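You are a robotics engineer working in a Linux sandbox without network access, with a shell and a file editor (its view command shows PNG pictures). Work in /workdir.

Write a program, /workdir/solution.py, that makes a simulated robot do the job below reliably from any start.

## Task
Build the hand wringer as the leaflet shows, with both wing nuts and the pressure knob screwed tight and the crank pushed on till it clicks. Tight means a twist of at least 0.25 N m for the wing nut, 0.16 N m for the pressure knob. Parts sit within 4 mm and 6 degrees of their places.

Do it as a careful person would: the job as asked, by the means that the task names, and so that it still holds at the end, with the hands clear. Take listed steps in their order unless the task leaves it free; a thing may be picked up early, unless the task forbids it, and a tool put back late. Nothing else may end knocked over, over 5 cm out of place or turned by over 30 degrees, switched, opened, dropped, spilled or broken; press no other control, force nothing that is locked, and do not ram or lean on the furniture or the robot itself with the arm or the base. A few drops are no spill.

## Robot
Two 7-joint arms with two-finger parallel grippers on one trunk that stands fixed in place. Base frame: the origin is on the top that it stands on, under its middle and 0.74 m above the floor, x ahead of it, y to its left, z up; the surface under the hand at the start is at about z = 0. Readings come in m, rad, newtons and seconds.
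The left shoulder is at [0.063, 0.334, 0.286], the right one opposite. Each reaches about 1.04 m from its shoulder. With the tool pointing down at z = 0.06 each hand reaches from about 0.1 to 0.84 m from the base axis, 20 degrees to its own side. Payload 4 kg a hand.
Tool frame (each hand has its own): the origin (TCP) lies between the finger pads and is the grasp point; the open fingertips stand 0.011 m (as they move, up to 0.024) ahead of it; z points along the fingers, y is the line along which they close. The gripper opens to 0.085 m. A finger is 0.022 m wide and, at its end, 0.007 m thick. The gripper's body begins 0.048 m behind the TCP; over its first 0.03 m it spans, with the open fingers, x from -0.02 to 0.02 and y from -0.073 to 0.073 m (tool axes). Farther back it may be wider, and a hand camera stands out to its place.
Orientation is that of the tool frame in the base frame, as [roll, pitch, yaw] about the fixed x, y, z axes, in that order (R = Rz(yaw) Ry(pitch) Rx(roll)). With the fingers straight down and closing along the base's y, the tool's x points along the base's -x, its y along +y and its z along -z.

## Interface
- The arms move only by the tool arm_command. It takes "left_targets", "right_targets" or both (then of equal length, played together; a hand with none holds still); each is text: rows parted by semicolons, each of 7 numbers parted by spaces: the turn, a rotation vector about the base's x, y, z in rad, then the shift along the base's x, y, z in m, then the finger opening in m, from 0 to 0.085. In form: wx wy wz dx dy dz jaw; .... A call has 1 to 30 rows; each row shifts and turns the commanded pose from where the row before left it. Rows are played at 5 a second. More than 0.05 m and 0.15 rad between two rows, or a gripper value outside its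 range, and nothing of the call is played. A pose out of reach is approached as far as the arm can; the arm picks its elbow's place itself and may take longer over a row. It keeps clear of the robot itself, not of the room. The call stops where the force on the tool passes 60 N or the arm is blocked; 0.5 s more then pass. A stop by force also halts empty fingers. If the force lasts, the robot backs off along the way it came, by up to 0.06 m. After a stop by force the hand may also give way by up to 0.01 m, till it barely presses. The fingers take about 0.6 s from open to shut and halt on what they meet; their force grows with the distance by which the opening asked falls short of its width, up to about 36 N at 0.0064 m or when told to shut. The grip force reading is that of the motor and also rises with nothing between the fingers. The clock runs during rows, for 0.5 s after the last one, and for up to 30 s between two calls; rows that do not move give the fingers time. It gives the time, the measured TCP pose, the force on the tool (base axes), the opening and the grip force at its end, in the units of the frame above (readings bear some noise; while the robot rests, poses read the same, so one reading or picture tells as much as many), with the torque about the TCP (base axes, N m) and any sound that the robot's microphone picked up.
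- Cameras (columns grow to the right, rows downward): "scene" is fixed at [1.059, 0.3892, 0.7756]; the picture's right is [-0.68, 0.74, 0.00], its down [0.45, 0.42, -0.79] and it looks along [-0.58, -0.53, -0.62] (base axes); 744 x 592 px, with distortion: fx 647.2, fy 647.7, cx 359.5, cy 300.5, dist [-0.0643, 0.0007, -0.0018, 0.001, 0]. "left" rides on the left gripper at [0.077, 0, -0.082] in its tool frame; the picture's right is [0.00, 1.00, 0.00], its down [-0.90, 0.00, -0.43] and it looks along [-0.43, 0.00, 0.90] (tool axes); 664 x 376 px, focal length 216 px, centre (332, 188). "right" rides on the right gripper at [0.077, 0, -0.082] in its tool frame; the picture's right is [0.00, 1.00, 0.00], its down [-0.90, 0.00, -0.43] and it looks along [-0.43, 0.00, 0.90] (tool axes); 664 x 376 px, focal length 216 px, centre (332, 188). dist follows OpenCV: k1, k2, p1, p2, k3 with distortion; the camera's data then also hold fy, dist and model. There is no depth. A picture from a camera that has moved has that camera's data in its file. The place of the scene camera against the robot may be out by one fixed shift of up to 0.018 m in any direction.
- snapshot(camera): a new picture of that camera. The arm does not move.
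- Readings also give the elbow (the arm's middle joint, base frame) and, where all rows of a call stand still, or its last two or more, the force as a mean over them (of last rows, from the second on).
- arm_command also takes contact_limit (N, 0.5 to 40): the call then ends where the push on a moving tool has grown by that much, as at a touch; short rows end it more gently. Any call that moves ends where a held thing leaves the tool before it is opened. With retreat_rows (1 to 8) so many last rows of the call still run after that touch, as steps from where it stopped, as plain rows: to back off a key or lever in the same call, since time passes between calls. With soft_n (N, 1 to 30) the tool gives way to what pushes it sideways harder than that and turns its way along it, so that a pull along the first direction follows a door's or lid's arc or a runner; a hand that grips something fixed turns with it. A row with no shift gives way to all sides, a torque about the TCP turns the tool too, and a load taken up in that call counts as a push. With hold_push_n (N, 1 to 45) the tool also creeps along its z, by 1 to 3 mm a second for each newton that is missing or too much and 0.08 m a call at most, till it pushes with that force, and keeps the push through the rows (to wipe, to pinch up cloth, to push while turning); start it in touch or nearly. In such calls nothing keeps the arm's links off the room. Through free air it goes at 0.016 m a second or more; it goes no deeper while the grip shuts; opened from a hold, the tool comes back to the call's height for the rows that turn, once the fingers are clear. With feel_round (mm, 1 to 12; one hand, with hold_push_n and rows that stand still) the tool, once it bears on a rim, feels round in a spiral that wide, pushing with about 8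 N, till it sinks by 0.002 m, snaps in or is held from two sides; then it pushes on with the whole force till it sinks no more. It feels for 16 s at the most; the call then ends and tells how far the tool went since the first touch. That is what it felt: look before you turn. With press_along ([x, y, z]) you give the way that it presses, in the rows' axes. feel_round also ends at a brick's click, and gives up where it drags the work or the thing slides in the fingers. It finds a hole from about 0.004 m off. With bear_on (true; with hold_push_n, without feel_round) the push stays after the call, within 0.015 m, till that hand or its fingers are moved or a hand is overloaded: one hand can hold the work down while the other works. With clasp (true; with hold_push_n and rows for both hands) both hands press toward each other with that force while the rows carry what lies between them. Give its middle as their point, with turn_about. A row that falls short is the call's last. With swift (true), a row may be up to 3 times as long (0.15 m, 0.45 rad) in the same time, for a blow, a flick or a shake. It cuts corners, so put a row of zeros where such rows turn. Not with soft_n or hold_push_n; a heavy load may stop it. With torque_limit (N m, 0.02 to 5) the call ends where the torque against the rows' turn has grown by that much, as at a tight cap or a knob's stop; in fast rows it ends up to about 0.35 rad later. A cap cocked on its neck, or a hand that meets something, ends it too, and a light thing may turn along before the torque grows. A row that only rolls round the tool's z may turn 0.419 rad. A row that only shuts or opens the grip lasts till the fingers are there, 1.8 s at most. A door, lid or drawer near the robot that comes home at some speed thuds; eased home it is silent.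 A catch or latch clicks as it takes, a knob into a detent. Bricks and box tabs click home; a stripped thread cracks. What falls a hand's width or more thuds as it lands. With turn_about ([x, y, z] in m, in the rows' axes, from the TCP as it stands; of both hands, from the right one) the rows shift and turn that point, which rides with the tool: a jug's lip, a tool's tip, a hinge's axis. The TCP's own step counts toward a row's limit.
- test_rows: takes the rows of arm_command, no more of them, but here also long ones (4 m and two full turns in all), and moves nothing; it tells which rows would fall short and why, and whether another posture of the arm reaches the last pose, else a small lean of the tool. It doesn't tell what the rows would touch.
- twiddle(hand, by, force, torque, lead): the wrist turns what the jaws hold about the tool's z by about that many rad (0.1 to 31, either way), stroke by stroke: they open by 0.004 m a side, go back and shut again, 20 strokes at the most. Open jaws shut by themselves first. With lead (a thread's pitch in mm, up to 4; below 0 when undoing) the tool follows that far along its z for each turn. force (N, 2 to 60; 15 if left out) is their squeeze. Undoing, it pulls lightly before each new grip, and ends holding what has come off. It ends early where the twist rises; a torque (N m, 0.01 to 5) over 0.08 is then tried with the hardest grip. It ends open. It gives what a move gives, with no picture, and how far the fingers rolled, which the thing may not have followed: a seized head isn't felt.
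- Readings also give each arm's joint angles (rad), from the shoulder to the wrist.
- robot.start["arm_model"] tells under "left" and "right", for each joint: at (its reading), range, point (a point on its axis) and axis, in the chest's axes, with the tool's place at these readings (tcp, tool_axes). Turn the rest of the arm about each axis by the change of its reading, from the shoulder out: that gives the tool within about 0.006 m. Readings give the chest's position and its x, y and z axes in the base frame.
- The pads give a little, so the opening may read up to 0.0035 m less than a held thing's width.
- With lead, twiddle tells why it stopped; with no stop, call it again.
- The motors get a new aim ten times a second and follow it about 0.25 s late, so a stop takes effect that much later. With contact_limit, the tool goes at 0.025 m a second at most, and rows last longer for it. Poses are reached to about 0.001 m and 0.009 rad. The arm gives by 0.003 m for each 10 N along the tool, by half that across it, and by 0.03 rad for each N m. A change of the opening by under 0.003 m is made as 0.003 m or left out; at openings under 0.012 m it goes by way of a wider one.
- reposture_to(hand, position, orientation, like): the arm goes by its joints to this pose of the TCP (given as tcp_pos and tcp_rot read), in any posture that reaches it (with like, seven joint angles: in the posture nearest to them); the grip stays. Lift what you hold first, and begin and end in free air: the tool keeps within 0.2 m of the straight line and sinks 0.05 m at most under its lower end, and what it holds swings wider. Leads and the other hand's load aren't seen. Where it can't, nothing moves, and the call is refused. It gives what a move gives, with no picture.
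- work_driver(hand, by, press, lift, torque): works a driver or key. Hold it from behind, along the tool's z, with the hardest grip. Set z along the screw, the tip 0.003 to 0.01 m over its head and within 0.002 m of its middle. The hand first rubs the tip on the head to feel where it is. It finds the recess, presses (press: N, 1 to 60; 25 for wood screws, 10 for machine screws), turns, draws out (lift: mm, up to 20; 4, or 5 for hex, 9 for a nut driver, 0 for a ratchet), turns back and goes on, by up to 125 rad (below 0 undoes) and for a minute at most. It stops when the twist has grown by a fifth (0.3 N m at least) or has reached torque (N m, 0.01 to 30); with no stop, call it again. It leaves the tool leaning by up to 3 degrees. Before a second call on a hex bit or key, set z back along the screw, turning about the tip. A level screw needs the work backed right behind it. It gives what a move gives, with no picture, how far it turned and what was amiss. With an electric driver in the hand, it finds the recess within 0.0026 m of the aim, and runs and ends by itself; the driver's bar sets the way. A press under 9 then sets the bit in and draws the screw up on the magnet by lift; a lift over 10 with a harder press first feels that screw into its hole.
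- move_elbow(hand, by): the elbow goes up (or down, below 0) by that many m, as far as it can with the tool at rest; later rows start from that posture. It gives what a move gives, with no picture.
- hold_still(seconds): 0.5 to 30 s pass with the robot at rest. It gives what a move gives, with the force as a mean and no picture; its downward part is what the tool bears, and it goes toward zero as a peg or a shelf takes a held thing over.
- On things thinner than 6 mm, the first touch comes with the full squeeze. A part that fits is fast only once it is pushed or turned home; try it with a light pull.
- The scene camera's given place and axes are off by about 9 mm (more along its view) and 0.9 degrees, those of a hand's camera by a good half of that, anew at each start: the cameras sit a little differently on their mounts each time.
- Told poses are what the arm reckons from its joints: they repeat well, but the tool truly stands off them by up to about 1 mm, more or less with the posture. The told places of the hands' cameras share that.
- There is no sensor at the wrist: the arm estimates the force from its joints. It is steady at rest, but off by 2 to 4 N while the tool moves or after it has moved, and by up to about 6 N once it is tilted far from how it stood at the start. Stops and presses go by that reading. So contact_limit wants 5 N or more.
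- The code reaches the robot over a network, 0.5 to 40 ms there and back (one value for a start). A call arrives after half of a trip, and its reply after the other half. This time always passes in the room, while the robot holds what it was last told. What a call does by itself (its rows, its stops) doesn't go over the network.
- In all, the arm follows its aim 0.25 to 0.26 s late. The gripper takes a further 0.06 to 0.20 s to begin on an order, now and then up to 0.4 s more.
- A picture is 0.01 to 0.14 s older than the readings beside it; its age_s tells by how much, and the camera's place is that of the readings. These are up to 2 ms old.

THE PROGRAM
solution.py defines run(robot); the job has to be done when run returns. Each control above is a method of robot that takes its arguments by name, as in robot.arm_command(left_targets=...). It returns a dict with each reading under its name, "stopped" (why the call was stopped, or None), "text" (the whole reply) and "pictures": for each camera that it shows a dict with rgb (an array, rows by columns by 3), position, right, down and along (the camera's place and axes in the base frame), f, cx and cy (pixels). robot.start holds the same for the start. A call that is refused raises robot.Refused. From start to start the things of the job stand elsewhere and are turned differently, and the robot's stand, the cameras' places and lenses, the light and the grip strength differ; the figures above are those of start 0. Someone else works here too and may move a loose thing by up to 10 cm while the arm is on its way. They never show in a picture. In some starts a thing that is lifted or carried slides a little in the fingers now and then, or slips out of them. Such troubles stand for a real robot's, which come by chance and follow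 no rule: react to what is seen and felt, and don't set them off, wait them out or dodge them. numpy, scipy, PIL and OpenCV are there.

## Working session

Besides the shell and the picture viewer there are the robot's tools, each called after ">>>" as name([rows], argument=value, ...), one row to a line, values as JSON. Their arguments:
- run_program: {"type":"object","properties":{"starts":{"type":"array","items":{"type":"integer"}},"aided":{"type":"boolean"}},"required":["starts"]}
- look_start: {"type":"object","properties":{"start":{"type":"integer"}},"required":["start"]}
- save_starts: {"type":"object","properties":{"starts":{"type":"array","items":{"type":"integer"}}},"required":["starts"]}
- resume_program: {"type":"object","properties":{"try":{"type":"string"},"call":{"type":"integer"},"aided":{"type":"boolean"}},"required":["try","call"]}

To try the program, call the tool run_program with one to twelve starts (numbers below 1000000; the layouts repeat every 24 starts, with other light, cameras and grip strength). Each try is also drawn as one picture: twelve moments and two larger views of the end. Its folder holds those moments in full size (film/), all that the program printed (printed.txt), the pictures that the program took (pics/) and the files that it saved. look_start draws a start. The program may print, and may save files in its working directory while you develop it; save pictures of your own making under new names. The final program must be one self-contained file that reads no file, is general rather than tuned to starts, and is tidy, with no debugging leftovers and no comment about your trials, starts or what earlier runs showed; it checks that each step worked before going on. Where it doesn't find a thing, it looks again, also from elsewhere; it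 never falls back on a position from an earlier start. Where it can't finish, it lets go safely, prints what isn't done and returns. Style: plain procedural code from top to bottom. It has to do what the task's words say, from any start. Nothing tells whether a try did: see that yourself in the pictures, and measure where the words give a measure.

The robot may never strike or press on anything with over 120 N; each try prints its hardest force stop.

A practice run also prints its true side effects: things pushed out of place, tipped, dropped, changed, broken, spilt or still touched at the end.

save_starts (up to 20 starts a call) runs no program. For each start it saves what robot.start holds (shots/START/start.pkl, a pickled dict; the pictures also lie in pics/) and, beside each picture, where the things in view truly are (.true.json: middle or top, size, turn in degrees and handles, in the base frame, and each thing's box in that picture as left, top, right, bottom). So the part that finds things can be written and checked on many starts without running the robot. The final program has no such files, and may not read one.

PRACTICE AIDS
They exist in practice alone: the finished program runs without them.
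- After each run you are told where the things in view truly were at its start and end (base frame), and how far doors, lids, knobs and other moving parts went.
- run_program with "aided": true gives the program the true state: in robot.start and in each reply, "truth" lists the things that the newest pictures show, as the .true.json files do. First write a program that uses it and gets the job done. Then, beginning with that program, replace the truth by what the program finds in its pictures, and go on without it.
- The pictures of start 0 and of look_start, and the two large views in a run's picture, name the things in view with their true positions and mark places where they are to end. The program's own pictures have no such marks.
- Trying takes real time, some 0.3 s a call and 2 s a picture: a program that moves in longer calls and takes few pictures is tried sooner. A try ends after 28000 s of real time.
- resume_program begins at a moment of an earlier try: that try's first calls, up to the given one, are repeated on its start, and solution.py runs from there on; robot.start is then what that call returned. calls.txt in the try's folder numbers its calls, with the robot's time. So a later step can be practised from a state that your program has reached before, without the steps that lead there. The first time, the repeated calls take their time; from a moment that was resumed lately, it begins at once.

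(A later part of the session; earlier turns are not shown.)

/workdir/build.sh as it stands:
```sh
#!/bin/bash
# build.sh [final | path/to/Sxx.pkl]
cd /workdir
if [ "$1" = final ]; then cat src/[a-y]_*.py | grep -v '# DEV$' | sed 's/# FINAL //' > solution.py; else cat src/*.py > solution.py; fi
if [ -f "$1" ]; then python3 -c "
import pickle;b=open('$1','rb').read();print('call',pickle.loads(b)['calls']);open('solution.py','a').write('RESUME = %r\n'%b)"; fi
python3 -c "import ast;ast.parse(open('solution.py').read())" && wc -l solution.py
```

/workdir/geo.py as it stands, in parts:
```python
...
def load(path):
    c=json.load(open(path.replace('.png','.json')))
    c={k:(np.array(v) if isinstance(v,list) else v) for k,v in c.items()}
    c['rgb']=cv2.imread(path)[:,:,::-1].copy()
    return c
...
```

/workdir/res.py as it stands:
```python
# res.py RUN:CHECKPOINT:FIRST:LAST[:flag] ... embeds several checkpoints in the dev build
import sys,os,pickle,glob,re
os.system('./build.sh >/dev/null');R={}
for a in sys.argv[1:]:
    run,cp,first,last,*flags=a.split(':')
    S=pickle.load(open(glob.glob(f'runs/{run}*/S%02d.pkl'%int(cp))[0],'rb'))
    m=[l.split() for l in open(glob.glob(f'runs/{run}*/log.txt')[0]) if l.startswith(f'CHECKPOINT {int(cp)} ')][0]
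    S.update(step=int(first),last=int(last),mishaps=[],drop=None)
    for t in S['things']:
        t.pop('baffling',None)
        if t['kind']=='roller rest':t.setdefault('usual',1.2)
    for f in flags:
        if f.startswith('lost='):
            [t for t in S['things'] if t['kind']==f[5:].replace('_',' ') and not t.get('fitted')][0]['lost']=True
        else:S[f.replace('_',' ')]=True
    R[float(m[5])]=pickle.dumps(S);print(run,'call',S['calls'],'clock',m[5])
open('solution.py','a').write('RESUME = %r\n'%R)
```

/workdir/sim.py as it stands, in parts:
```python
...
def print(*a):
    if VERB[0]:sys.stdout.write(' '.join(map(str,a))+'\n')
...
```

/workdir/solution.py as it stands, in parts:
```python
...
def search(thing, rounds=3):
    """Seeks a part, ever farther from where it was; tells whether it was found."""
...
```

```bash
cd /workdir && grep -n "def pan_shape" -A14 src/a_head.py; grep -n "def frame_shape" -A26 src/a_head.py; for r in 036_start136 036_start140 025_start114 021_start77; do echo $r; ./seg.sh $r 0 "^PLAN|TRUTH|held|seated|corrected"; done; python3 -c "
import json,glob
d=json.load(open(glob.glob('shots/0/pics/*scene*.true.json')[0]))
for t in (d if isinstance(d,list) else d['things']):
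    if 'pan' in t['name']:print(t)"
```

```text
190:def pan_shape():
191-    walls = [wall * (side, side, 1) for wall in (box(25.8, 28.8, -97.8, 97.8, 0, 21.7), box(-26.8, 26.8, 96.8, 99.8, 0, 21.7))
192-             for side in (1, -1)]
193-    return make_shape([("steel", p) for p in [box(-27, 27, -98, 98, 0, 1.5), *walls]], spacing=3)
194-
195-
196-WING = prism([(7.5, 1.5), (9.5, 1.5), (19, 14.3), (18, 21.2), (12, 21.2), (7.1, 11.3)], -2, 2)
197-SHAPES = {
198-    "frame": frame_shape(),
199-    "leaflet": make_shape([("paper", prism([(0, 0), (-150, 260), (-150, 0)], -217.5, 217.5))], spacing=8),
200-    "roller rest": make_shape([("wood", box(-71.5, 71.5, -74, 74, 0, 6))] + [
201-        ("wood", box(x - 4.5, x + 4.5, y - 8, y + 8, 6, 16.5)) for x in (-63, -16.2, 16.2, 63) for y in (-59.6, 59.6)], spacing=3),
202-    "column": make_shape([("paper", lathe([(45, 0), (45, 330)], sides=12))], spacing=10),
203-    "mast": make_shape([("paper", lathe([(44, 0), (70, 100)])), ("paper", box(-18, 18, -18, 18, 100, 800))], (), 10),
204-    "drip pan": pan_shape(),
152:def frame_shape():
153-    pillar = np.vstack([box(6.8, 29, 103.1, 121.1, 55.6, 159.5), box(8.8, 27, 105.1, 119.1, 159.5, 164.7)])
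154-    post = [("green", prism([(-44.5, 15), (44.5, 15), (29, 55.6), (-29, 55.6)], 103.1, 121.1)),
155-            ("green", pillar), ("green", pillar * (-1, 1, 1)),
156-            ("green", prism([(29, 51.5), (75.7, 73.8), (75.7, 80.7), (29, 80.7)], 103.1, 121.1)),
157-            ("steel", lathe([(4, 80.7), (4, 92.4), (2.5, 95.8)], 56, 112, 12))]
158-    pieces = [("brown", box(-59.5, 84.5, -137.2, 137.2, 0, 15.1))]
159-    for side in (1, -1):
160-        pieces += [(colour, points * (1, side, 1)) for colour, points in post]
161-        pieces += [("steel", lathe([(4, 164.7), (4, 191.5), (3, 193.7)], -19 * side, 112 * side, 12)),
162-                   ("brown", box(30.3 * side, 34.6 * side, -70.2, 70.2, 15.1, 19.3))]
163-    return make_shape(pieces, spacing=3)
164-
165-
166-def bearing_shape(colour, notch_up):
167-    cheek = prism([(6.3, 0), (18.5, 0), (18.5, 26), (8.8, 26), (6.3, 21.7)], 9.9, 14.8)
168-    pieces = [box(-6.3, 6.3, -14.8, 14.8, 0, 14.5)] + [cheek * (x, y, 1) for x in (1, -1) for y in (1, -1)]
169-    return make_shape([(colour, p if notch_up else p * (1, 1, -1) + (0, 0, 26)) for p in pieces], spacing=1.5)
170-
171-
172-def roller_shape(colour, with_crank_end):
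173-    pieces = [(colour, lathe([(18, -93), (20, -91), (20, 91), (18, 93)], sides=28))]
174-    for side, end in ((-1, 130), (1, 163 if with_crank_end else 130)):
175-        pieces += [("steel", lathe([(radius, start * side), (radius, stop * side)]))
176-                   for radius, start, stop in ((11, 92, 95.5), (6, 95, end))]
177-    if with_crank_end:
178-        pieces.append(("steel", lathe([(10, 142), (10, 148)])))
036_start136
PLAN drip pan [('left', 1.6, 0.0), ('left', 0.0, 0.0)]  [ 0.  0. -1.] [ 0.    14.    28.568] 
  TRUTH 19 est-true [ 0.375 -0.644 -0.544] yaw -90.9 179.0 tilt 0 true in frame [ -7.208 406.86   10.935]
  held drip pan slid [0.19  1.423 1.243] 0.6 0.65
  TRUTH 21 est-true [0.646 1.898 0.151] yaw -0.2 90.0 tilt 0 true in frame [  0.232  -0.075 184.   ]
  corrected [-0.575 -1.598 -0.629] 0.60
  TRUTH 23 est-true [ 0.033  2.544 -0.797] yaw -0.5 90.0 tilt 0 true in frame [-0.055 -3.105 27.001]
  seated drip pan [-0.093 -0.485  0.253] 0.5 0.60
036_start140
PLAN drip pan [('right', 0.0, 0.0), ('right', 0.3, 0.0)]  [ 0.  0. -1.] [ 0.    14.    28.568] 
  TRUTH 19 est-true [-1.171  0.209 -0.971] yaw -109.0 -19.0 tilt 0 true in frame [ 32.775 431.218  10.798]
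  TRUTH 29 est-true [-3.468 -0.994  8.442] yaw -142.1 -53.0 tilt 6 true in frame [ 47.248 171.197  28.936]
PLAN drip pan [('right', 1.5, 0.0), ('right', 0.6, 0.0)]  [ 0.    -0.5   -0.866] [ 0.    20.784 26.75 ] [ 0.18 -0.12  0.  ]
  TRUTH 41 est-true [-3.708 -0.485  8.081] yaw -141.8 -53.0 tilt 6 true in frame [ 47.248 171.197  28.936]
PLAN drip pan [('right', 1.5, 0.0), ('right', 0.6, 0.0)]  [ 0.    -0.5   -0.866] [ 0.    20.784 26.75 ] [ 0.18 -0.12  0.  ]
  TRUTH 43 est-true [-3.708 -0.485  8.081] yaw -141.8 -53.0 tilt 6 true in frame [ 47.248 171.197  28.936]
PLAN drip pan [('right', 1.3, 0.0), ('right', 0.1, 0.0)]  [ 0.    -0.259 -0.966] [ 0.    58.512 28.105] [ 0.18 -0.12  0.  ]
  TRUTH 63 est-true [-1.536 -1.546  9.792] yaw 34.0 -55.0 tilt 6 true in frame [ 53.254 174.186  28.937]
PLAN drip pan [('right', 1.2, 0.0), ('right', 0.1, 0.0)]  [ 0.    -0.259 -0.966] [ 0.    58.512 28.105] [ 0.18 -0.12  0.  ]
  TRUTH 65 est-true [-0.789 -1.458  9.777] yaw 33.9 -55.0 tilt 6 true in frame [ 53.254 174.186  28.937]
PLAN drip pan [('left', 0.9, 0.0), ('left', 0.1, 0.0)]  [ 0.    -0.259 -0.966] [ 0.    58.512 28.105] [ 0.2 -0.2  0. ]
  TRUTH 77 est-true [-0.333  0.638 -2.902] yaw -150.3 -60.0 tilt 6 true in frame [ 57.258 176.178  28.938]
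PLAN drip pan [('right', 0.0, 0.0), ('right', 0.4, 0.0)]  [ 0.  0. -1.] [ 0.    14.    28.568] 
  TRUTH 79 est-true [ 0.037  0.833 -3.554] yaw -150.0 -60.0 tilt 6 true in frame [ 57.258 176.178  28.938]
  held drip pan slid [0.052 5.215 3.828] 1.0 0.53
  TRUTH 81 est-true [-1.164 -5.082  0.669] yaw 179.8 90.0 tilt 8 true in frame [  0.829  -0.631 187.001]
  corrected [ 0.089  5.57  -3.724] 1.02
  held drip pan slid [-0.016 -0.376 -0.024] 0.1 0.53
  TRUTH 83 est-true [-0.65  -4.926  0.304] yaw -179.9 90.0 tilt 8 true in frame [  0.843   5.367 182.998]
  corrected [-0.176 -0.339  0.047] 0.13
  TRUTH 85 est-true [-0.62  -2.544 -0.266] yaw -179.8 90.0 tilt 0 true in frame [ 0.911  2.289 26.999]
  seated drip pan [-0.314  0.032  0.787] 1.2 0.68
025_start114
PLAN drip pan [('right', 0.0, 0.0), ('right', 0.8, 0.0)]  [ 0.  0. -1.] [ 0.    14.    28.568] 
  TRUTH 19 est-true [ 0.95  -1.376  0.046] yaw 49.6 139.0 tilt 0 true in frame [ 82.935 478.457  11.092]
  held drip pan slid [ 0.057 -1.203  0.338] 0.4 0.65
  TRUTH 21 est-true [ 0.75  -1.159  0.376] yaw -0.1 90.0 tilt 0 true in frame [ -0.49    0.498 184.001]
  corrected [-0.425  0.774 -0.338] 0.42
  TRUTH 23 est-true [ 0.861 -1.889 -0.573] yaw -0.0 90.0 tilt 0 true in frame [-0.691  2.564 27.002]
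  seated drip pan [0.26  0.735 0.478] 0.6 0.65
021_start77
PLAN drip pan [('left', 0.0, 0.0), ('left', 0.0, 0.0)]  [ 0.  0. -1.] [ 0.    14.    28.568] 
  TRUTH 26 est-true [-1.241  0.065 -0.391] yaw -60.6 -151.0 tilt 0 true in frame [196.256 493.76   11.015]
PLAN drip pan [('left', 0.0, 0.0), ('left', 0.0, 0.0)]  [ 0.  0. -1.] [ 0.    14.    28.568] 
  TRUTH 28 est-true [-1.657  0.505 -0.268] yaw 119.7 -151.0 tilt 0 true in frame [196.256 493.76   11.015]
  held drip pan slid [-0.196 -0.995 -0.187] 0.4 0.59
  TRUTH 30 est-true [-1.559  0.702 -0.107] yaw -0.3 -90.0 tilt 0 true in frame [  0.755  -0.654 184.002]
  corrected [ 0.114  0.271 -0.28 ] 0.33
  TRUTH 32 est-true [-1.604  1.242 -1.208] yaw 0.2 -90.0 tilt 0 true in frame [ 1.987 -2.745 27.005]
  seated drip pan [ 0.195 -1.497 -0.155] 1.0 0.68
{'name': 'drip pan', 'centre': [0.475, 0.198, 0.011], 'size': [0.2, 0.058, 0.022], 'yaw': 157.0, 'tilt': 0, 'foot_top_z': [0.0, 0.022], 'box': [473, 445, 613, 532]}
```

```bash
cd /workdir && sed -n '/^def visible_edges/,$p' src/c_sight.py
```

```text
def visible_edges(picture, shape, T, C, blockers):
    """The edge samples of a shape at T that a camera at C sees."""
    eye = apply(inv(T), C[:3, 3])
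    front = [np.sum((eye - shape["at"]) * shape[normal], 1) > 0 for normal in ("n1", "n2")]
    index = np.flatnonzero((front[0] != front[1]) | (front[0] & front[1] & shape["sharp"]))
    points = apply(inv(C) @ T, shape["at"][index])
    spot = pixels(picture, points)
    index = index[(points[:, 2] > 0.02) & np.all((spot > 4) & (spot < np.subtract(picture["rgb"].shape[1::-1], 5)), 1)]
    for other, B in [(shape, T), *blockers]:
        points, eye = apply(inv(B) @ T, shape["at"][index]), apply(inv(B), C[:3, 3])
        if len(index) and np.linalg.norm(np.cross(unit(points - eye), other["middle"] - eye), axis=1).min() < other["radius"]:
            index = index[~hidden(other, points, eye)]
    return index


def trace_edges(picture, shape, T, C, blockers, radius):
    """Seeks the picture's edge across each visible sample: gives samples, spots found, normals, weights, lengths."""
    index = visible_edges(picture, shape, T, C, blockers)
    if not len(index):
        return np.zeros((0, 3)), np.zeros((0, 2)), np.zeros((0, 2)), np.zeros(0), np.zeros(0)
    points = shape["at"][index]
    spot = pixels(picture, apply(inv(C) @ T, points))
    along = pixels(picture, apply(inv(C) @ T, points + 1e-4 * shape["tangent"][index])) - spot
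    length = np.minimum(np.linalg.norm(along, axis=1) * 1e4 * shape["length"][index], 4)
    along = unit(along + 1e-12)
    across = along[:, ::-1] * (-1, 1)
    steps = np.arange(-radius - 1, radius + 1.01, 0.5)
    profile = sum(cv2.remap(picture["rgb"], np.float32((spot + k * along)[:, None] + steps[:, None] * across[:, None]),
                            None, cv2.INTER_CUBIC, borderMode=cv2.BORDER_REPLICATE) for k in (-1, 0, 1)) / 3
    slope, steps = np.linalg.norm(profile[:, 2:] - profile[:, :-2], axis=2), steps[1:-1]
    inner = slope[:, 1:-1]
    merit = np.minimum(inner, 40) * np.exp(-0.5 * (steps[1:-1] / (0.6 * radius)) ** 2) * (
        (inner >= slope[:, 2:]) & (inner > slope[:, :-2]))
    peak, rows = merit.argmax(1) + 1, np.arange(len(index))
    before, top, after = slope[rows, peak - 1], slope[rows, peak], slope[rows, peak + 1]
    offset = steps[peak] + (0.25 * (before - after) / np.minimum(before - 2 * top + after, -1e-6)).clip(-0.5, 0.5)
    strength = ((top - 5) / 20).clip(0, 1) * (merit.max(1) > 0)
    return points, spot + offset[:, None] * across, across, strength, length


def fit_edges(scene, spread, radii):
    """Finds the offsets, each expected within its spread, at which the shapes' edges lie on those of the pictures.

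    scene(offsets) lists (picture, shape, its pose, the camera's pose, what may hide it). Gives the offsets, the share
    of the edges that were found, and the offsets' uncertainty.
    """
    spread = np.asarray(spread, float)
    x = np.zeros(len(spread))
    for radius in radii:
        traces = [trace_edges(*view, radius) for view in scene(x * spread)]

        def misses(values):
            return np.concatenate([np.sum((pixels(picture, apply(inv(C) @ T, points)) - spots) * across, 1)
                                   for (picture, _, T, C, _), (points, spots, across, _, _)
                                   in zip(scene(values * spread), traces)])

        strength, length = (np.concatenate([trace[k] for trace in traces]) for k in (3, 4))
        start = misses(x)
        slopes = np.array([(misses(x + 0.01 * e) - start) / 0.01 for e in np.eye(len(x))]).T
        change = np.zeros(len(x))
        for _ in range(6):
            weight = strength * length / 3 / (1 + ((start + slopes @ change) / (0.35 * radius)) ** 2) ** 2
            weight = weight / (0.5 + 0.15 * radius) ** 2
            stiffness = slopes.T @ (slopes * weight[:, None]) + np.eye(len(x))
            change = -np.linalg.solve(stiffness, slopes.T @ (weight * start) + x)
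        x = x + change
    found = np.sum(length * np.sqrt(strength) * np.exp(-0.5 * ((start + slopes @ change) / 0.6) ** 2))
    return x * spread, found / max(length.sum(), 30), np.sqrt(np.diag(np.linalg.inv(stiffness))) * spread


def scan_edges(shape, poses, views):
    """How well the edges that show at the first of the poses lie on those of the pictures at each of them."""
    scores = np.zeros(len(poses))
    for picture, C, hiding in views:
        index = visible_edges(picture, shape, poses[0], C, hiding)
        if len(index):
            moves = inv(C) @ np.array(poses)
            spots, ahead = (pixels(picture, points @ moves[:, :3, :3].transpose(0, 2, 1) + moves[:, None, :3, 3])
                            for points in (shape["at"][index], shape["at"][index] + 1e-4 * shape["tangent"][index]))
            along = ahead - spots
            length = np.minimum(np.linalg.norm(along[0], axis=1) * 1e4 * shape["length"][index], 4)
            doubled = 2 * np.arctan2(along[..., 0], -along[..., 1])
            cos, sin = (cv2.remap(values, np.float32(spots), None, cv2.INTER_LINEAR)
                        for values in edge_field(picture["rgb"], 7).values())
            scores += (cos * np.cos(doubled) + sin * np.sin(doubled)) @ length
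    return scores


def models(things):
    return [(SHAPES[thing["kind"]], thing["at"]) for thing in things]


def fit_pose(kind, T, pictures, blockers, spread=(0.004, 0.004, 0.004, 0.03, 0.03, 0.15), radii=(5, 3, 2, 1.5)):
    """Refines the pose of a thing at rest; gives the pose and the share of its edges that were found."""
    shape = SHAPES[kind]
    middle = apply(T, shape["middle"])

    def moved(offsets):
        return about(middle, nudge(offsets)) @ T

    views = [(picture, camera(picture), picture["hands"] + models(blockers)) for picture in pictures]
    offsets, share, _ = fit_edges(lambda x: [(p, shape, moved(x), C, hiding) for p, C, hiding in views], spread, radii)
    return moved(offsets), share


def calibrate(hand, pictures, rough):
    """Finds how the camera sits on the hand from pictures of the frame; gives the frame's pose for this hand and the
    share of its edges that were found."""
    shape = SHAPES["frame"]
    spread = np.array([0.006] * 3 + [0.012] * 3 + [0.01, 0.01, 0.0015, 0.002, 0.002, 0.05])
    STATE[hand]["mount"] = np.eye(4)

    def scene(x):
        return [(p, shape, rough @ nudge(x[6:]), camera(p) @ nudge(x[:6]), p["hands"]) for p in pictures]

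    def outline(picture, T, C):
        return pixels(picture, apply(inv(C) @ T, shape["corners"][0])).ravel()

    turned = [rough @ turn(Z, yaw) for yaw in range(-4, 5)]
    seen = [outline(p, match("frame", turned, [p], [], 0.05)[0][1], camera(p)) for p in pictures]
    start = spread * least_squares(lambda x: np.r_[x, *((outline(p, T, C) - there) / 3 for (p, _, T, C, _), there
                                                        in zip(scene(x * spread), seen))], 0 * spread, loss="soft_l1").x
    offsets, share, _ = fit_edges(lambda x: scene(start + x), spread, (8, 6, 5, 4, 3, 3, 2, 2, 1.5))
    offsets += start
    STATE[hand]["mount"] = nudge(offsets[:6])
    log("calibrated", hand, offsets[:3] / MM, offsets[3:6], offsets[6:9] / MM, offsets[9:], share)  # DEV
    return rough @ nudge(offsets[6:]), share
```

```bash
cd /workdir && ./build.sh final && cp solution.py v/final_try.py && ./build.sh >/dev/null && cat > lint.py <<'EOF'
import ast,sys,re,collections
src=open(sys.argv[1]).read();tree=ast.parse(src)
loads=collections.Counter(n.id for n in ast.walk(tree) if isinstance(n,ast.Name) and isinstance(n.ctx,ast.Load))
import builtins
top=set()
for n in tree.body:
    if isinstance(n,ast.FunctionDef):
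        if n.name in top:print('twice',n.name)
        top.add(n.name)
        if not loads[n.name] and n.name!='run':print('unused function',n.name)
    elif isinstance(n,ast.Assign):
        for t in ast.walk(n.targets[0]):
            if isinstance(t,ast.Name):
                top.add(t.id)
                if not loads[t.id]:print('unused constant',t.id)
    elif isinstance(n,(ast.Import,ast.ImportFrom)):
        for a in n.names:
            nm=(a.asname or a.name).split('.')[0];top.add(nm)
            if not loads[nm]:print('unused import',nm)
for f in tree.body:
    if isinstance(f,ast.FunctionDef):
        st={n.id for n in ast.walk(f) if isinstance(n,ast.Name) and isinstance(n.ctx,ast.Store)}|{a.arg for g in ast.walk(f) if isinstance(g,(ast.FunctionDef,ast.Lambda)) for a in g.args.args+g.args.kwonlyargs+[x for x in (g.args.vararg,g.args.kwarg) if x]}
        st|={g.name for g in ast.walk(f) if isinstance(g,ast.FunctionDef) and g is not f}|{h.name for h in ast.walk(f) if isinstance(h,ast.ExceptHandler) and h.name}
        ld={n.id for n in ast.walk(f) if isinstance(n,ast.Name) and isinstance(n.ctx,ast.Load)}
        for v in st-ld-{'_'}:print('unused local',f.name,v)
        for v in ld-st-top-set(dir(builtins)):print('UNDEFINED',f.name,v)
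        sh=[v for v in st&top]
        if sh:print('shadows',f.name,sh)
L=src.splitlines()
print(len(L),'lines; over 120:',sum(len(l)>120 for l in L),'over 130:',sum(len(l)>130 for l in L))
for i,l in enumerate(L):
    if re.search(r'DEV|log\(|pickle|open\(|truth|start \d|FINAL',l):print('LEFTOVER',i+1,l)
EOF
python3 lint.py v/final_try.py; grep -n "#" v/final_try.py | cut -c1-170
```

```text
2444 solution.py
shadows aim_link ['roll']
unused local swing refusal
shadows scan_edges ['moves']
shadows expected_view ['covered']
shadows locate ['fits']
shadows grips_of ['roll']
shadows likenesses ['roll']
shadows moves ['roll']
shadows presses ['roll']
unused local register share
unused local register sigma
unused local measure sigma
unused local fit_held share
shadows crank_way ['play']
2444 lines; over 120: 45 over 130: 3
LEFTOVER 618 # Means and spreads of log(red / green), log(blue / green) and log(green), each less that of the wooden top.
LEFTOVER 637     red, green, blue = cv2.split(np.log(rgb + 10))
24:# ---------------------------------------------------------------- poses
91:# ---------------------------------------------------------------- shapes
229:# The ways each kind can lie: which of its own directions points down, and the turn after which it looks the same.
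240:# The height at which a kind's outline is sought when it lies on the top.
244:# The heights at which the rack and the roller rest hold their parts.
311:# ---------------------------------------------------------------- the arms
615:# ---------------------------------------------------------------- pictures
618:# Means and spreads of log(red / green), log(blue / green) and log(green), each less that of the wooden top.
687:# ---------------------------------------------------------------- matching shapes, seen from above
847:# ---------------------------------------------------------------- fitting edges
977:# ---------------------------------------------------------------- looking about
1287:# ---------------------------------------------------------------- finding a part that lies anyhow
1436:# ---------------------------------------------------------------- choosing grips
1740:            # Let go on the rim of its foot, a fallen nut tips upright; one on its head is first laid on its side.
1800:# Each kind's seat in the frame (x, y, z), the height from which it goes down, and how far it may slide by itself.
1806:# How far above its seat a nut or knob may first meet its thread, and the twist up to which it is turned.
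1827:# ---------------------------------------------------------------- measuring at the wringer
1917:# ---------------------------------------------------------------- taking and setting down
1932:    # A firm squeeze shoots a washer out from between the very tips.
2062:        # The fingertips reach the top bar sooner than a washer does.
```

```bash
cd /workdir && sed -n '1,151p;178,189p;212,230p;246,400p' src/a_head.py; sed -n '1,181p;212,240p' src/c_sight.py
```

```text
"""Builds the hand wringer in the order of its leaflet.

Every part has a model made of convex pieces. The hand cameras are calibrated on the wringer's frame, parts are
found by matching their models to the pictures, and grips are chosen by checking reach and room with the same models.
Lengths are in metres, but in the tables of shapes, which are in millimetres. Poses are 4 x 4 matrices.
The wringer's own axes: x to the front (feed board), y along the rollers to the crank, z up.
"""
import functools
import itertools

import cv2
import numpy as np
from scipy.optimize import least_squares
from scipy.spatial import ConvexHull
from scipy.spatial.distance import cdist
from scipy.spatial.transform import Rotation

MM = 0.001
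X, Y, Z = np.eye(3)
HANDS = ("right", "left")
STATE = {}


# ---------------------------------------------------------------- poses

def unit(v):
    return np.asarray(v, float) / np.linalg.norm(v, axis=-1, keepdims=True)


def pose(place=(0, 0, 0), axes=np.eye(3)):
    T = np.eye(4)
    T[:3, :3], T[:3, 3] = axes, place
    return T


def shift(x=0.0, y=0.0, z=0.0):
    return pose((x, y, z))


def nudge(v):
    """The pose made of a shift v[:3] and a rotation vector v[3:]."""
    return pose(v[:3], cv2.Rodrigues(np.array(v[3:], float))[0])


def turn(axis, degrees):
    return nudge([0, 0, 0, *np.radians(degrees) * unit(axis)])


def turn_onto(a, b):
    """The shortest turn that brings direction a onto direction b."""
    return pose(axes=Rotation.align_vectors([b], [a])[0].as_matrix())


def about(point, motion):
    """A motion carried out about a point instead of the origin."""
    return pose(point) @ motion @ pose(-np.asarray(point))


def inv(T):
    return pose(-T[:3, :3].T @ T[:3, 3], T[:3, :3].T)


def apply(T, points):
    return np.asarray(points) @ T[:3, :3].T + T[:3, 3]


def rotvec(T):
    return Rotation.from_matrix(T[:3, :3]).as_rotvec()


def distance(A, B):
    return np.linalg.norm(A[:3, 3] - B[:3, 3])


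def angle(A, B):
    return np.degrees(np.arccos(np.clip((np.sum(A[:3, :3] * B[:3, :3]) - 1) / 2, -1, 1)))


def between(u, v):
    return np.degrees(np.arccos(np.clip(np.dot(u, v), -1, 1)))


def blend(A, B, share):
    return nudge(share * np.r_[B[:3, 3] - A[:3, 3], 0, 0, 0]) @ about(
        A[:3, 3], nudge(share * np.r_[0, 0, 0, rotvec(B @ inv(A))])) @ A


DOWN = turn(Y, 180)


# ---------------------------------------------------------------- shapes

def box(x0, x1, y0, y1, z0, z1):
    return np.array(list(itertools.product((x0, x1), (y0, y1), (z0, z1))), float)


def prism(outline, y0, y1):
    """An outline in x and z, drawn out along y."""
    return np.array([(x, y, z) for x, z in outline for y in (y0, y1)], float)


def lathe(profile, x=0.0, y=0.0, sides=20):
    """A profile of (radius, z), turned about an upright axis through x, y."""
    a = np.arange(sides) * 2 * np.pi / sides
    return np.array([(x + r * c, y + r * s, z) for r, z in profile for c, s in zip(np.cos(a), np.sin(a))])


def along_y(points):
    return points[:, [0, 2, 1]]


def make_shape(pieces, holes=(), spacing=2.0):
    """Faces and edge samples of (colour, points) pieces; holes are the (middle, normal, radius) of rims on them."""
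    planes, corners, rows = [], [], []
    for number, (_, points) in enumerate(pieces):
        hull = ConvexHull(points)
        planes.append(hull.equations[np.unique(hull.equations.round(4), axis=0, return_index=True)[1]])
        corners.append(points[hull.vertices] * MM)
        for face, neighbours in enumerate(hull.neighbors):
            for k, other in enumerate(neighbours):
                n1, n2 = hull.equations[face, :3], hull.equations[other, :3]
                if other > face and n1 @ n2 < 0.99995:
                    a, b = points[np.delete(hull.simplices[face], k)]
                    length = np.linalg.norm(b - a)
                    count = max(1, round(length / spacing))
                    rows += [(*a + (b - a) * (i + 0.5) / count, *(b - a) / length, *n1, *n2, length / count, number)
                             for i in range(count)]
    rows = np.array(rows)
    seam = np.zeros(len(rows), bool)
    for a, b in ((rows[:, 6:9], rows[:, 9:12]), (rows[:, 9:12], rows[:, 6:9])):
        onward = rows[:, :3] + 0.1 * unit(b - a * np.sum(a * b, 1, keepdims=True)) - 0.02 * a
        for number, faces in enumerate(planes):
            seam |= ((onward @ faces[:, :3].T + faces[:, 3]).max(1) < 0) & (rows[:, 13] != number)
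    rows = list(rows[~seam])
    for middle, normal, radius in holes:
        u = unit(np.cross(normal, (0.6, 0.8, 0.1)))
        v = np.cross(normal, u)
        for c, s in ((np.cos(a), np.sin(a)) for a in np.arange(16) * np.pi / 8):
            rows.append((*middle + radius * (c * u + s * v), *c * v - s * u, *normal, *normal, radius * np.pi / 8, -1))
    rows = np.array(rows)
    every = np.vstack(corners)
    return {"at": rows[:, :3] * MM, "tangent": rows[:, 3:6], "n1": rows[:, 6:9], "n2": rows[:, 9:12],
            "length": rows[:, 12] * MM, "sharp": (np.sum(rows[:, 6:9] * rows[:, 9:12], 1) < 0.85) | (rows[:, 13] < 0),
            "piece": rows[:, 13].astype(int), "planes": [faces * (1, 1, 1, MM) for faces in planes],
            "corners": corners, "colours": [colour for colour, _ in pieces], "points": every,
            "bounds": np.array([(c.min(0), c.max(0)) for c in corners]),
            "box": box(*np.c_[every.min(0), every.max(0)].ravel()), "middle": (every.min(0) + every.max(0)) / 2,
            "radius": np.linalg.norm(np.ptp(every, axis=0)) / 2,
            "holes": [(np.array(middle) * MM, normal, radius * MM) for middle, normal, radius in holes]}


        pieces.append(("steel", lathe([(10, 142), (10, 148)])))
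    return make_shape([(c, along_y(p)) for c, p in pieces], spacing=4)


def spring_shape():
    bow = [(y, 15.6 * (1 - (y / 101) ** 2)) for y in np.linspace(-101, 101, 10)]
    pieces = [np.array([(x, y, z + up) for x in (-12, 12) for y, z in bow[i:i + 2] for up in (0, 3.8)])
              for i in range(9)]
    pieces += [box(-5.7, 5.7, 101 * side, 124 * side, 0, 3.8) for side in (1, -1)]
    return make_shape([("slate", p) for p in pieces], spacing=3)


                          + [((0, 0, 20), Z, 4.8)], 3),
    "washer": make_shape([("steel", lathe([(11.1, 0), (11.1, 2.5)]))], [((0, 0, 2.5), Z, 4.5)], 1.5),
    "wing nut": make_shape([("brass", lathe([(9, 0), (9, 11.3)])), ("brass", WING), ("brass", WING * (-1, 1, 1))],
                           [((0, 0, 11.3), Z, 4.2), ((0, 0, 0), -Z, 4.2)], 1.5),
    "pressure knob": make_shape([("steel", lathe([(3, 0), (4, 2), (4, 25.3)], sides=12)),
                                 ("black", lathe([(8, 25.3), (8, 35)])),
                                 ("black", lathe([(17, 35), (17, 48), (14, 50)]))], spacing=1.5),
    "feed board": make_shape([("wood", box(-22, 22, -128, 128, 0, 10.7))],
                             [((0, 112, 10.7), Z, 5), ((0, -112, 10.7), Z, 5)], 3),
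    "crank": make_shape([("green", along_y(lathe([(12.5, 0), (12.5, 19), (10.5, 21)]))),
                         ("green", box(-6.3, 6.3, 0.6, 6.8, -61.5, -10)),
                         ("wood", along_y(lathe([(6, 6.8), (9.5, 31), (9.2, 62), (5.5, 68)], 0, -55)))],
                        [((0, 0, 0), -Y, 7.5)], 1.5),
    "rack": make_shape([("wood", box(-29, 29, -89.3, 89.3, 0, 6.3)), ("wood", lathe([(11, 6.3), (11, 34.4)], 0, 58.1)),
                        ("wood", box(-21.4, 21.4, -65.9, -58.7, 6.3, 15.7)),
                        ("wood", box(-21.4, 21.4, -11.6, -4.4, 6.3, 15.7))], [((0, 58.1, 34.4), Z, 4.9)]),
}
# The ways each kind can lie: which of its own directions points down, and the turn after which it looks the same.
BEARING_RESTS = [(-Z, 180), (Z, 180), (X, 360), (Y, 360)]


def fingertip(opening):
    """How far the fingertips stand ahead of the TCP: they swing forward as they close."""
    return np.sqrt(0.0575 ** 2 - (opening / 2 - 0.0055) ** 2) - 0.033


@functools.cache
def hand_shape(opening_mm, count):
    """So many pieces of the hand, in its tool frame: first the fingers, then the palm, the camera and the wrist."""
    half, tip = opening_mm / 2, fingertip(opening_mm * MM) / MM
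    pad = box(-11, 11, half, half + 7, tip - 37.5, tip)
    back = box(-11, 11, half + 3, half + 13, tip - 39, tip - 6)
    elbow = -68 - 0.25 * opening_mm
    outer = np.vstack([box(-13.5, 13.5, half + 1, half + 22, tip - 45, tip - 38),
                       box(-13.5, 13.5, half + 20, half + 32, tip - 56, tip - 46),
                       box(-13.5, 13.5, 52, 64 + opening_mm / 12, elbow - 10, elbow + 3)])
    inner = np.vstack([box(-19.5, 19.5, half + 1, half + 13, tip - 52, tip - 41), box(-19.5, 19.5, 6, 20, -92, -82)])
    pieces = [p * (1, side, 1) for p in (pad, back, outer, inner) for side in (1, -1)]
    pieces += [np.vstack([box(-15, 15, -20, 20, -50, -47), box(-19, 19, -42, 42, -90, -70)]),
               lathe([(34, -88), (38, -100), (38, -160)], sides=10), box(-56, -30, -20, 20, -128, -75),
               prism([(62, -86), (84, -76), (98, -105), (40, -130), (36, -115)], -22, 22),
               lathe([(47, -160), (47, -330)], sides=10), box(40, 88, -46, 46, -208, -158)]
    return make_shape([("hand", p) for p in pieces[:count]], spacing=5)


def hand_model(opening, whole=True):
    return hand_shape(round(min(max(float(opening), 0), 0.085) / MM), 14 if whole else 9)


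def depth_in(shape, points, reach):
    """The least distance of the points from the shape (below zero inside it), or reach if they are all farther."""
    points = np.ascontiguousarray(points.T)
    low, high = shape["bounds"].transpose(1, 0, 2)[..., None] + np.array([-1, 1]).reshape(2, 1, 1, 1) * max(reach, 0)
    points = points[:, np.all((points > low.min(0)) & (points < high.max(0)), 0)]
    near = np.all((points > low) & (points < high), 1)
    for piece in np.flatnonzero(near.any(1)):
        faces = shape["planes"][piece]
        reach = min(reach, (faces[:, :3] @ points[:, near[piece]] + faces[:, 3:]).max(0).min())
    return reach


def clearance(a, A, b, B, reach=0.02):
    """The room between two shapes at the poses A and B, up to reach."""
    if np.linalg.norm(apply(A, a["middle"]) - apply(B, b["middle"])) > a["radius"] + b["radius"] + reach:
        return reach
    a_in_b = inv(B) @ A
    return depth_in(a, apply(inv(a_in_b), b["at"]), depth_in(b, apply(a_in_b, a["at"]), reach))


def hidden(shape, points, eye):
    """Which of the points the shape hides from the eye, all in the shape's frame."""
    out = np.zeros(len(points), bool)
    for faces in shape["planes"]:
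        start = points @ faces[:, :3].T + faces[:, 3] + 0.05 * MM
        rate = faces[:, :3] @ eye + faces[:, 3] + 0.05 * MM - start
        crossing = -start / np.where(np.abs(rate) < 1e-12, 1e-12, rate)
        out |= np.where(rate < 0, crossing, 0).max(1).clip(0) < np.where(rate >= 0, crossing, 1).min(1).clip(None, 1)
    return out


def lowest(shape, T):
    return apply(T, shape["points"])[:, 2].min()


# ---------------------------------------------------------------- pictures

CAMERA = shift(0.077, 0, -0.0815) @ turn(Y, -25.5) @ turn(Z, 90)
# Means and spreads of log(red / green), log(blue / green) and log(green), each less that of the wooden top.
TONES = {
    "wood": ((0.0, 0.0, -0.05), (0.065, 0.07, 0.35)),
    "green": ((-0.46, 0.08, -0.75), (0.14, 0.09, 0.33)),
    "red": ((0.72, 0.07, -1.05), (0.18, 0.12, 0.42)),
    "black": ((-0.07, 0.18, -1.2), (0.08, 0.13, 0.38)),
    "brown": ((0.15, 0.08, -0.72), (0.07, 0.09, 0.3)),
    "brass": ((0.07, -0.42, -0.65), (0.12, 0.22, 0.5)),
    "slate": ((-0.21, 0.35, -0.95), (0.08, 0.11, 0.33)),
    "steel": ((-0.14, 0.26, -0.2), (0.07, 0.1, 0.42)),
    "blue": ((-0.3, 0.44, -0.5), (0.07, 0.08, 0.35)),
    "cream": ((-0.09, 0.15, 0.0), (0.04, 0.05, 0.33)),
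    "paper": ((-0.14, 0.26, 0.2), (0.06, 0.09, 0.3)),
}


def read_picture(hand, shot):
    u, _, vt = np.linalg.svd(np.array([shot["right"], shot["down"], shot["along"]]).T)
    rgb = shot["rgb"].astype(np.float32)
    red, green, blue = cv2.split(np.log(rgb + 10))
    tones = cv2.merge([red - green, blue - green, green])
    coarse = cv2.blur(tones, (3, 3))[::4, ::4].reshape(-1, 3)
    wood = coarse[(coarse[:, 0] > 0) & (coarse[:, 0] < 0.4) & (coarse[:, 1] < -0.15) & (coarse[:, 2] > 4.6)]
    arm = STATE[hand]
    if len(wood) > 0.1 * len(coarse) or "wood" not in arm:
        arm["wood"] = np.median(wood if len(wood) else coarse, axis=0)
    picture = {"hand": hand, "tool": pose(shot["position"] + arm["datum"], u @ vt) @ inv(CAMERA), "rgb": rgb,
               "tones": tones - arm["wood"],
               "lens": np.array([[shot["f"], 0, shot["cx"] - 0.5], [0, shot["f"], shot["cy"] - 0.5], [0, 0, 1]])}
    picture["hands"] = [(hand_model(reading(h, "grip_width"), h != hand), picture["tool"] if h == hand else tool(h))
                        for h in HANDS]
    return picture


def take_picture(hand):
    shot = order("snapshot", camera=hand)["pictures"][hand]
    picture = read_picture(hand, shot)
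    keep_picture(hand, shot, picture)  # DEV
    arm = STATE[hand]
    change = 0.3 * (picture["tool"] - arm["aim"])[:3, 3]
    arm["bias"], arm["aim"] = arm["bias"] + change, pose(change) @ arm["aim"]
    return picture


def camera(picture):
    return picture["tool"] @ CAMERA @ STATE[picture["hand"]]["mount"]


def pixels(picture, points):
    """Where points, given in the camera's frame, fall in the picture."""
    return (points / np.maximum(points[..., 2:], 0.005)) @ picture["lens"][:2].T


def fill(canvas, points, value):
    outline = cv2.convexHull(np.round(points.clip(-5000, 5000) * 16).astype(np.int32))
    cv2.fillConvexPoly(canvas, outline, value, shift=4)


def open_view(picture, blockers):
    """1 where neither a hand nor one of these things covers the top, else 0."""
    free = np.ones(picture["rgb"].shape[:2], np.float32)
    to_camera = inv(camera(picture))
    for shape, T in picture["hands"] + [(SHAPES[thing["kind"]], thing["at"]) for thing in blockers]:
        for corners in shape["corners"]:
            points = apply(to_camera @ T, corners)
            if points[:, 2].min() > 0.005:
                fill(free, pixels(picture, points), 0)
    return cv2.erode(free, np.ones((3, 3)))


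# ---------------------------------------------------------------- matching shapes, seen from above

def colour_odds(tones):
    """For each colour, how well every cell's tones agree with it."""
    return {colour: (1 + cv2.transform(np.square((tones - np.float32(mean)) / np.float32(spread)), np.ones((1, 3))) / 5)
            ** -4 / np.float32(np.prod(spread)) for colour, (mean, spread) in TONES.items()}


def colour_shares(tones, colours):
    """For each of these colours, how likely every cell is to show it."""
    odds = colour_odds(tones)
    rest = 0.25 * sum(odds.values()) + odds["wood"] + 0.01
    return {colour: odds[colour] / (0.75 * odds[colour] + rest - (colour == "wood") * odds["wood"]) for colour in colours}


def edge_field(image, faint):
    """Two maps that hold the edges' doubled angle; edges much stronger than faint count as one."""
    image = cv2.GaussianBlur(image, (0, 0), 0.7)
    gx, gy = (cv2.Sobel(image, cv2.CV_32F, *way, scale=0.125).reshape(*image.shape[:2], -1) for way in ((1, 0), (0, 1)))
    power = np.sum(gx * gx + gy * gy, 2) + faint ** 2
    return {"cos": np.sum(gx * gx - gy * gy, 2) / power, "sin": np.sum(2 * gx * gy, 2) / power}


def ground_maps(picture, free, middle, half, cell, colours):
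    """Colours and edges of the picture, laid on the level square of 2 half + 1 cells about middle."""
    size = 2 * half + 1
    C = camera(picture)
    step = cell / 2
    low = np.asarray(middle) - (size - 0.5) * step * np.array([1, 1, 0])
    plane = np.array([[step, 0, low[0]], [0, step, low[1]], [0, 0, low[2]], [0, 0, 1]])
    H = picture["lens"] @ inv(C)[:3] @ plane
    flat = cv2.warpPerspective(np.dstack([picture["tones"], free]), H, (2 * size, 2 * size),
                               flags=cv2.INTER_LINEAR | cv2.WARP_INVERSE_MAP)
    flat = cv2.resize(flat, (size, size), interpolation=cv2.INTER_AREA)
    cells = 2 * np.arange(size)
    ahead = H[2, 0] * cells + H[2, 1] * cells[:, None] + H[2, 2] > 0.02
    seen = cv2.erode(np.float32((flat[..., 3] > 0.99) & ahead), np.ones((3, 3)))
    tones = np.ascontiguousarray(flat[..., :3])
    maps = colour_shares(tones, colours) | edge_field(tones, 0.04)
    if colours == {"wood"}:
        disc = cv2.getStructuringElement(cv2.MORPH_ELLIPSE, (2 * round(0.007 / cell) + 1,) * 2)
        dark = cv2.morphologyEx(tones[..., 2], cv2.MORPH_BLACKHAT, disc)
        maps["spot"] = (2.5 * (dark - 1.5 * cv2.GaussianBlur(dark, (0, 0), 0.008 / cell))).clip(0, 1)
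    return {name: np.float32(values * seen) for name, values in maps.items()}, seen


def stencil(shape, T, eye, middle, cell):
    """What the shape at T adds to the ground maps of a camera at eye, as weights about middle."""
    def cast(points):
        points = apply(T, points)
        return (eye + (points - eye) * (eye[2] - middle[2]) / (eye[2] - points[:, 2:]).clip(0.02) - middle)[:, :2] / cell

    half = min(int(np.abs(cast(shape["points"])).max()) + 5, 150)
    names = list(dict.fromkeys(shape["colours"]))
    labels, sketch = np.zeros((2, 6 * half + 3, 6 * half + 3), np.uint8)
    local_eye = apply(inv(T), eye)
    for piece in np.argsort([-np.linalg.norm(corners.mean(0) - local_eye) for corners in shape["corners"]]):
        outline, name = 3 * (cast(shape["corners"][piece]) + half) + 1, shape["colours"][piece]
        fill(labels, outline, names.index(name) + 1)
        fill(sketch, outline, names.index(name) + 1 + int(piece) * (name == "wood"))
    spots = np.zeros((2 * half + 1,) * 2, np.float32)
    for place, normal, radius in shape["holes"]:
        if normal @ unit(local_eye - place) > 0.5:
            spot = cast(place[None])[0] + half
            cv2.circle(sketch, np.round(3 * spot + 1).astype(int), round(3 * radius / cell), 9, -1)
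            cv2.circle(spots, np.round(spot).astype(int), 1, 1, -1)

    def shrink(canvas):
        return cv2.resize(np.float32(canvas), spots.shape, interpolation=cv2.INTER_AREA)

    masks = {name: shrink(labels == i + 1) for i, name in enumerate(names)}
    weights = edge_field(shrink(sketch), 0.2)
    total = np.hypot(weights["cos"], weights["sin"]).sum() + 1e-6
    weights = {name: 1.5 * (values - cv2.GaussianBlur(values, (0, 0), 2.5)) / total for name, values in weights.items()}
    body = sum(masks.values())
    roots = {name: np.sqrt(mask.sum() + 1e-6) for name, mask in masks.items()}
    ring = cv2.dilate(body, np.ones((7, 7))) - cv2.dilate(body, np.ones((3, 3)))
    for name, mask in masks.items():
        share = roots[name] / sum(roots.values())
        weights[name] = share * (mask / roots[name] ** 2 - (name != "wood") * ring / (ring.sum() + 1e-6))
    if names == ["wood"]:
        weights["wood"] *= 0.5
        weights["spot"] = 0.5 * spots / (spots.sum() + 1e-6)
    return weights, body / (body.sum() + 1e-6)


def correlate(values, weights, reach):
    """The weighted sums of a map, for every shift of the weights by up to reach cells from its middle."""
    keep = reach + len(weights) // 2
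    spare = len(values) // 2 - keep
    values = values[spare:spare + 2 * keep + 1, spare:spare + 2 * keep + 1] if spare >= 0 else np.pad(values, -spare)
    return cv2.matchTemplate(values, np.float32(weights), cv2.TM_CCORR)


def resting(kind, down, place, yaw):
    """The pose of a thing that lies with this direction of its own pointing down, its middle over place."""
    shape = SHAPES[kind]
    T = turn(Z, yaw) @ (turn(X, 180) if down[2] == 1 else turn_onto(down, -Z)) @ pose(-shape["middle"])
    return shift(place[0], place[1], place[2] - lowest(shape, T)) @ T


def rest_poses(kind, place, floor, degrees):
    return [resting(kind, down, (place[0], place[1], floor), yaw) for down, period in RESTS[kind]
            for yaw in np.linspace(0, period, int(period / degrees) + 1, endpoint=False)]




def match(kind, poses, pictures, blockers, reach):
    """Slides each of the poses over the pictures by up to reach; gives (score, pose) pairs, the best first."""
    shape = SHAPES[kind]
    cell = float(np.clip(shape["radius"] / 40, 0.0012, 0.004))
    middle = apply(poses[0], shape["middle"])
    middle[2] = min(middle[2], LEVELS[kind]) if kind == "frame" else middle[2]
    cells = int(reach / cell)
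    views = [(camera(picture)[:3, 3], *ground_maps(picture, open_view(picture, blockers), middle,
                                                   cells + int(1.7 * shape["radius"] / cell) + 8, cell,
                                                   set(shape["colours"]))) for picture in pictures]
    found = []
    for T in poses:
        score, cover = 0, 0
        for eye, maps, seen in views:
            weights, body = stencil(shape, T, eye, middle, cell)
            score = score + sum(correlate(maps[name], values, cells) for name, values in weights.items())
            cover = cover + correlate(seen, body, cells)
        score = score / np.maximum(cover, 0.6 * len(views))
        row, column = np.unravel_index(score.argmax(), score.shape)
        found.append((float(score.max()), shift((column - cells) * cell, (row - cells) * cell) @ T))
    return sorted(found, key=lambda pair: -pair[0])


# ---------------------------------------------------------------- fitting edges

def visible_edges(picture, shape, T, C, blockers):
    """The edge samples of a shape at T that a camera at C sees."""
```

```bash
cd /workdir && cat slips.py; for r in 024 031 037 038; do python3 slips.py $r | cut -c1-170; done; echo; grep -h "^DRAW" runs/038*/log.txt | awk '{print $2,$3}' | sed 's/\[.*//' | sort | uniq -c; for r in 037 038; do echo slides $r; grep -H "^  held" runs/$r*/log.txt | python3 -c "
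import sys,re,numpy as np
for l in sys.stdin:
    v=np.array(re.search(r'\[(.*?)\]',l).group(1).split(),float);a=float(l.split()[-2])
    if np.linalg.norm(v)>3 or a>6:print(l.strip()[5:110])"; done
```

```text
import glob,sys,re
for d in sorted(g for a in sys.argv[1:] for g in glob.glob(f'runs/{a}*')):
    L=open(d+'/log.txt').read().splitlines();t=0;tg=0;last=''
    for i,l in enumerate(L):
        m=re.match(r'\d+ (\w+) (\{.*?\}) ([\d.]+) ?(.*)',l)
        if m:tp,t=t,float(m[3]);last=m[1]+m[2][:22]+' '+m[4][:50]
        if 'gripped' in l:tg=t;g=l.strip()
        if l.startswith('TROUBLE') and 'slipped' in l and not any(x.startswith('DROP') for x in L[i-8:i]):print(d[5:],g,'| %.1f-%.1f s |'%(tp-tg,t-tg),last)
024_start103 gripped pressure knob 34.1 of 34.0 38.2 | 0.0-1.4 s | arm_command{} stopped in row 3 (right hand): the held thing left
024_start104 gripped leaf spring 24.0 of 24.0 38.9 | 1.1-2.4 s | arm_command{} stopped in row 2 (right hand): the held thing left
024_start105 gripped lower bearing 29.4 of 29.6 41.0 | 2.9-4.3 s | reposture_to{'hand': 'right'} stopped (right hand): the held thing left the tool
024_start106 gripped upper bearing 29.7 of 29.6 35.5 | 1.2-4.3 s | reposture_to{'hand': 'right'} stopped (right hand): the held thing left the tool
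024_start109 gripped upper roller 39.6 of 40.0 42.0 | 0.0-1.4 s | arm_command{} stopped in row 3 (right hand): the held thing left
024_start111 gripped lower bearing 36.8 of 37.0 37.7 | 3.0-4.9 s | reposture_to{'hand': 'right'} stopped (right hand): the held thing left the tool
031_start124 gripped crank 24.8 of 25.0 43.8 | 2.1-6.1 s | reposture_to{'hand': 'right'} stopped (right hand): the held thing left the tool
031_start126 gripped crank 24.8 of 25.0 28.8 | 4.3-5.7 s | reposture_to{'hand': 'right'} stopped (right hand): the held thing left the tool
031_start131 gripped wing nut 38.0 of 37.5 32.9 | 3.0-5.9 s | reposture_to{'hand': 'right'} stopped (right hand): the held thing left the tool
031_start131 gripped wing nut 38.0 of 37.5 32.9 | 16.8-17.8 s | arm_command{} stopped in row 2 (left hand): the held thing left 
031_start131 gripped wing nut 11.2 of 23.7 32.8 | 1.1-2.4 s | arm_command{} stopped in row 2 (left hand): the held thing left 
031_start133 gripped top bar 56.0 of 56.0 31.0 | 0.0-1.4 s | arm_command{} stopped in row 3 (right hand): the held thing left
031_start134 gripped top bar 56.2 of 56.0 41.1 | 1.1-2.7 s | arm_command{} stopped in row 5 (right hand): the held thing left
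037_start149 gripped wing nut 17.9 of 18.0 34.5 | 3.1-5.5 s | reposture_to{'hand': 'right'} stopped (right hand): the held thing left the tool
037_start155 gripped upper bearing 29.5 of 29.6 39.9 | 2.2-4.7 s | reposture_to{'hand': 'right'} stopped (right hand): the held thing left the tool
037_start156 gripped wing nut 17.9 of 18.0 33.3 | 2.5-6.6 s | reposture_to{'hand': 'right'} stopped (right hand): the held thing left the tool
037_start156 gripped wing nut 17.9 of 18.0 34.2 | 3.6-5.7 s | reposture_to{'hand': 'right'} stopped (right hand): the held thing left the tool
037_start159 gripped wing nut 16.8 of 27.2 35.2 | 0.0-1.4 s | arm_command{} stopped in row 3 (right hand): the held thing left
037_start159 gripped wing nut 18.0 of 18.0 36.2 | 2.1-5.6 s | reposture_to{'hand': 'right'} stopped (right hand): the held thing left the tool
037_start159 gripped crank 24.8 of 25.0 35.5 | 1.1-2.7 s | arm_command{} stopped in row 2 (right hand): the held thing left
038_start160 gripped lower bearing 29.6 of 29.6 31.9 | 12.3-16.0 s | reposture_to{'hand': 'right'} stopped (right hand): the held thing left the tool

     11 crank 
     24 lower bearing
     11 pressure knob
     22 upper bearing
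     22 washer 
     22 wing nut
slides 037
037_start150/log.txt:  held washer slid [-1.617  0.2    2.769] 0.1 0.84
037_start151/log.txt:  held lower bearing slid [-0.756 -0.046 -2.906] 4.2 0.58
037_start154/log.txt:  held upper bearing slid [-1.49   0.105  3.11 ] 0.3 0.70
037_start155/log.txt:  held drip pan slid [ 0.234  0.173 -5.091] 3.3 0.62
037_start159/log.txt:  held drip pan slid [ 0.137  0.126 -3.625] 2.2 0.64
slides 038
038_start162/log.txt:  held drip pan slid [ 0.076 -2.88   1.647] 0.2 0.62
038_start162/log.txt:  held feed board slid [ 3.384 -1.226  0.241] 0.7 0.89
038_start165/log.txt:  held drip pan slid [0.335 3.304 1.729] 0.2 0.59
```

```bash
cd /workdir && for r in 037_start149 037_start155 037_start156 037_start159 031_start124 031_start126; do echo $r $(awk '/^CHECKPOINT/{c=$2} /^TROUBLE.*slipped/{printf "step %s; ", c}' runs/$r/log.txt); done
```

```text
037_start149 step 12;
037_start155 step 6;
037_start156 step 11; step 12;
037_start159 step 12; step 12; step 15;
031_start124 step 15;
031_start126 step 15;
```

```bash
cd /workdir && python3 res.py 037_start149:12:12:15 037_start155:6:6:8 037_start156:11:11:13 037_start159:12:12:15
```

```text
037_start149 call 475 clock 1055.1
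037_start155 call 220 clock 507.4
037_start156 call 419 clock 920.4
037_start159 call 479 clock 1038.4
```

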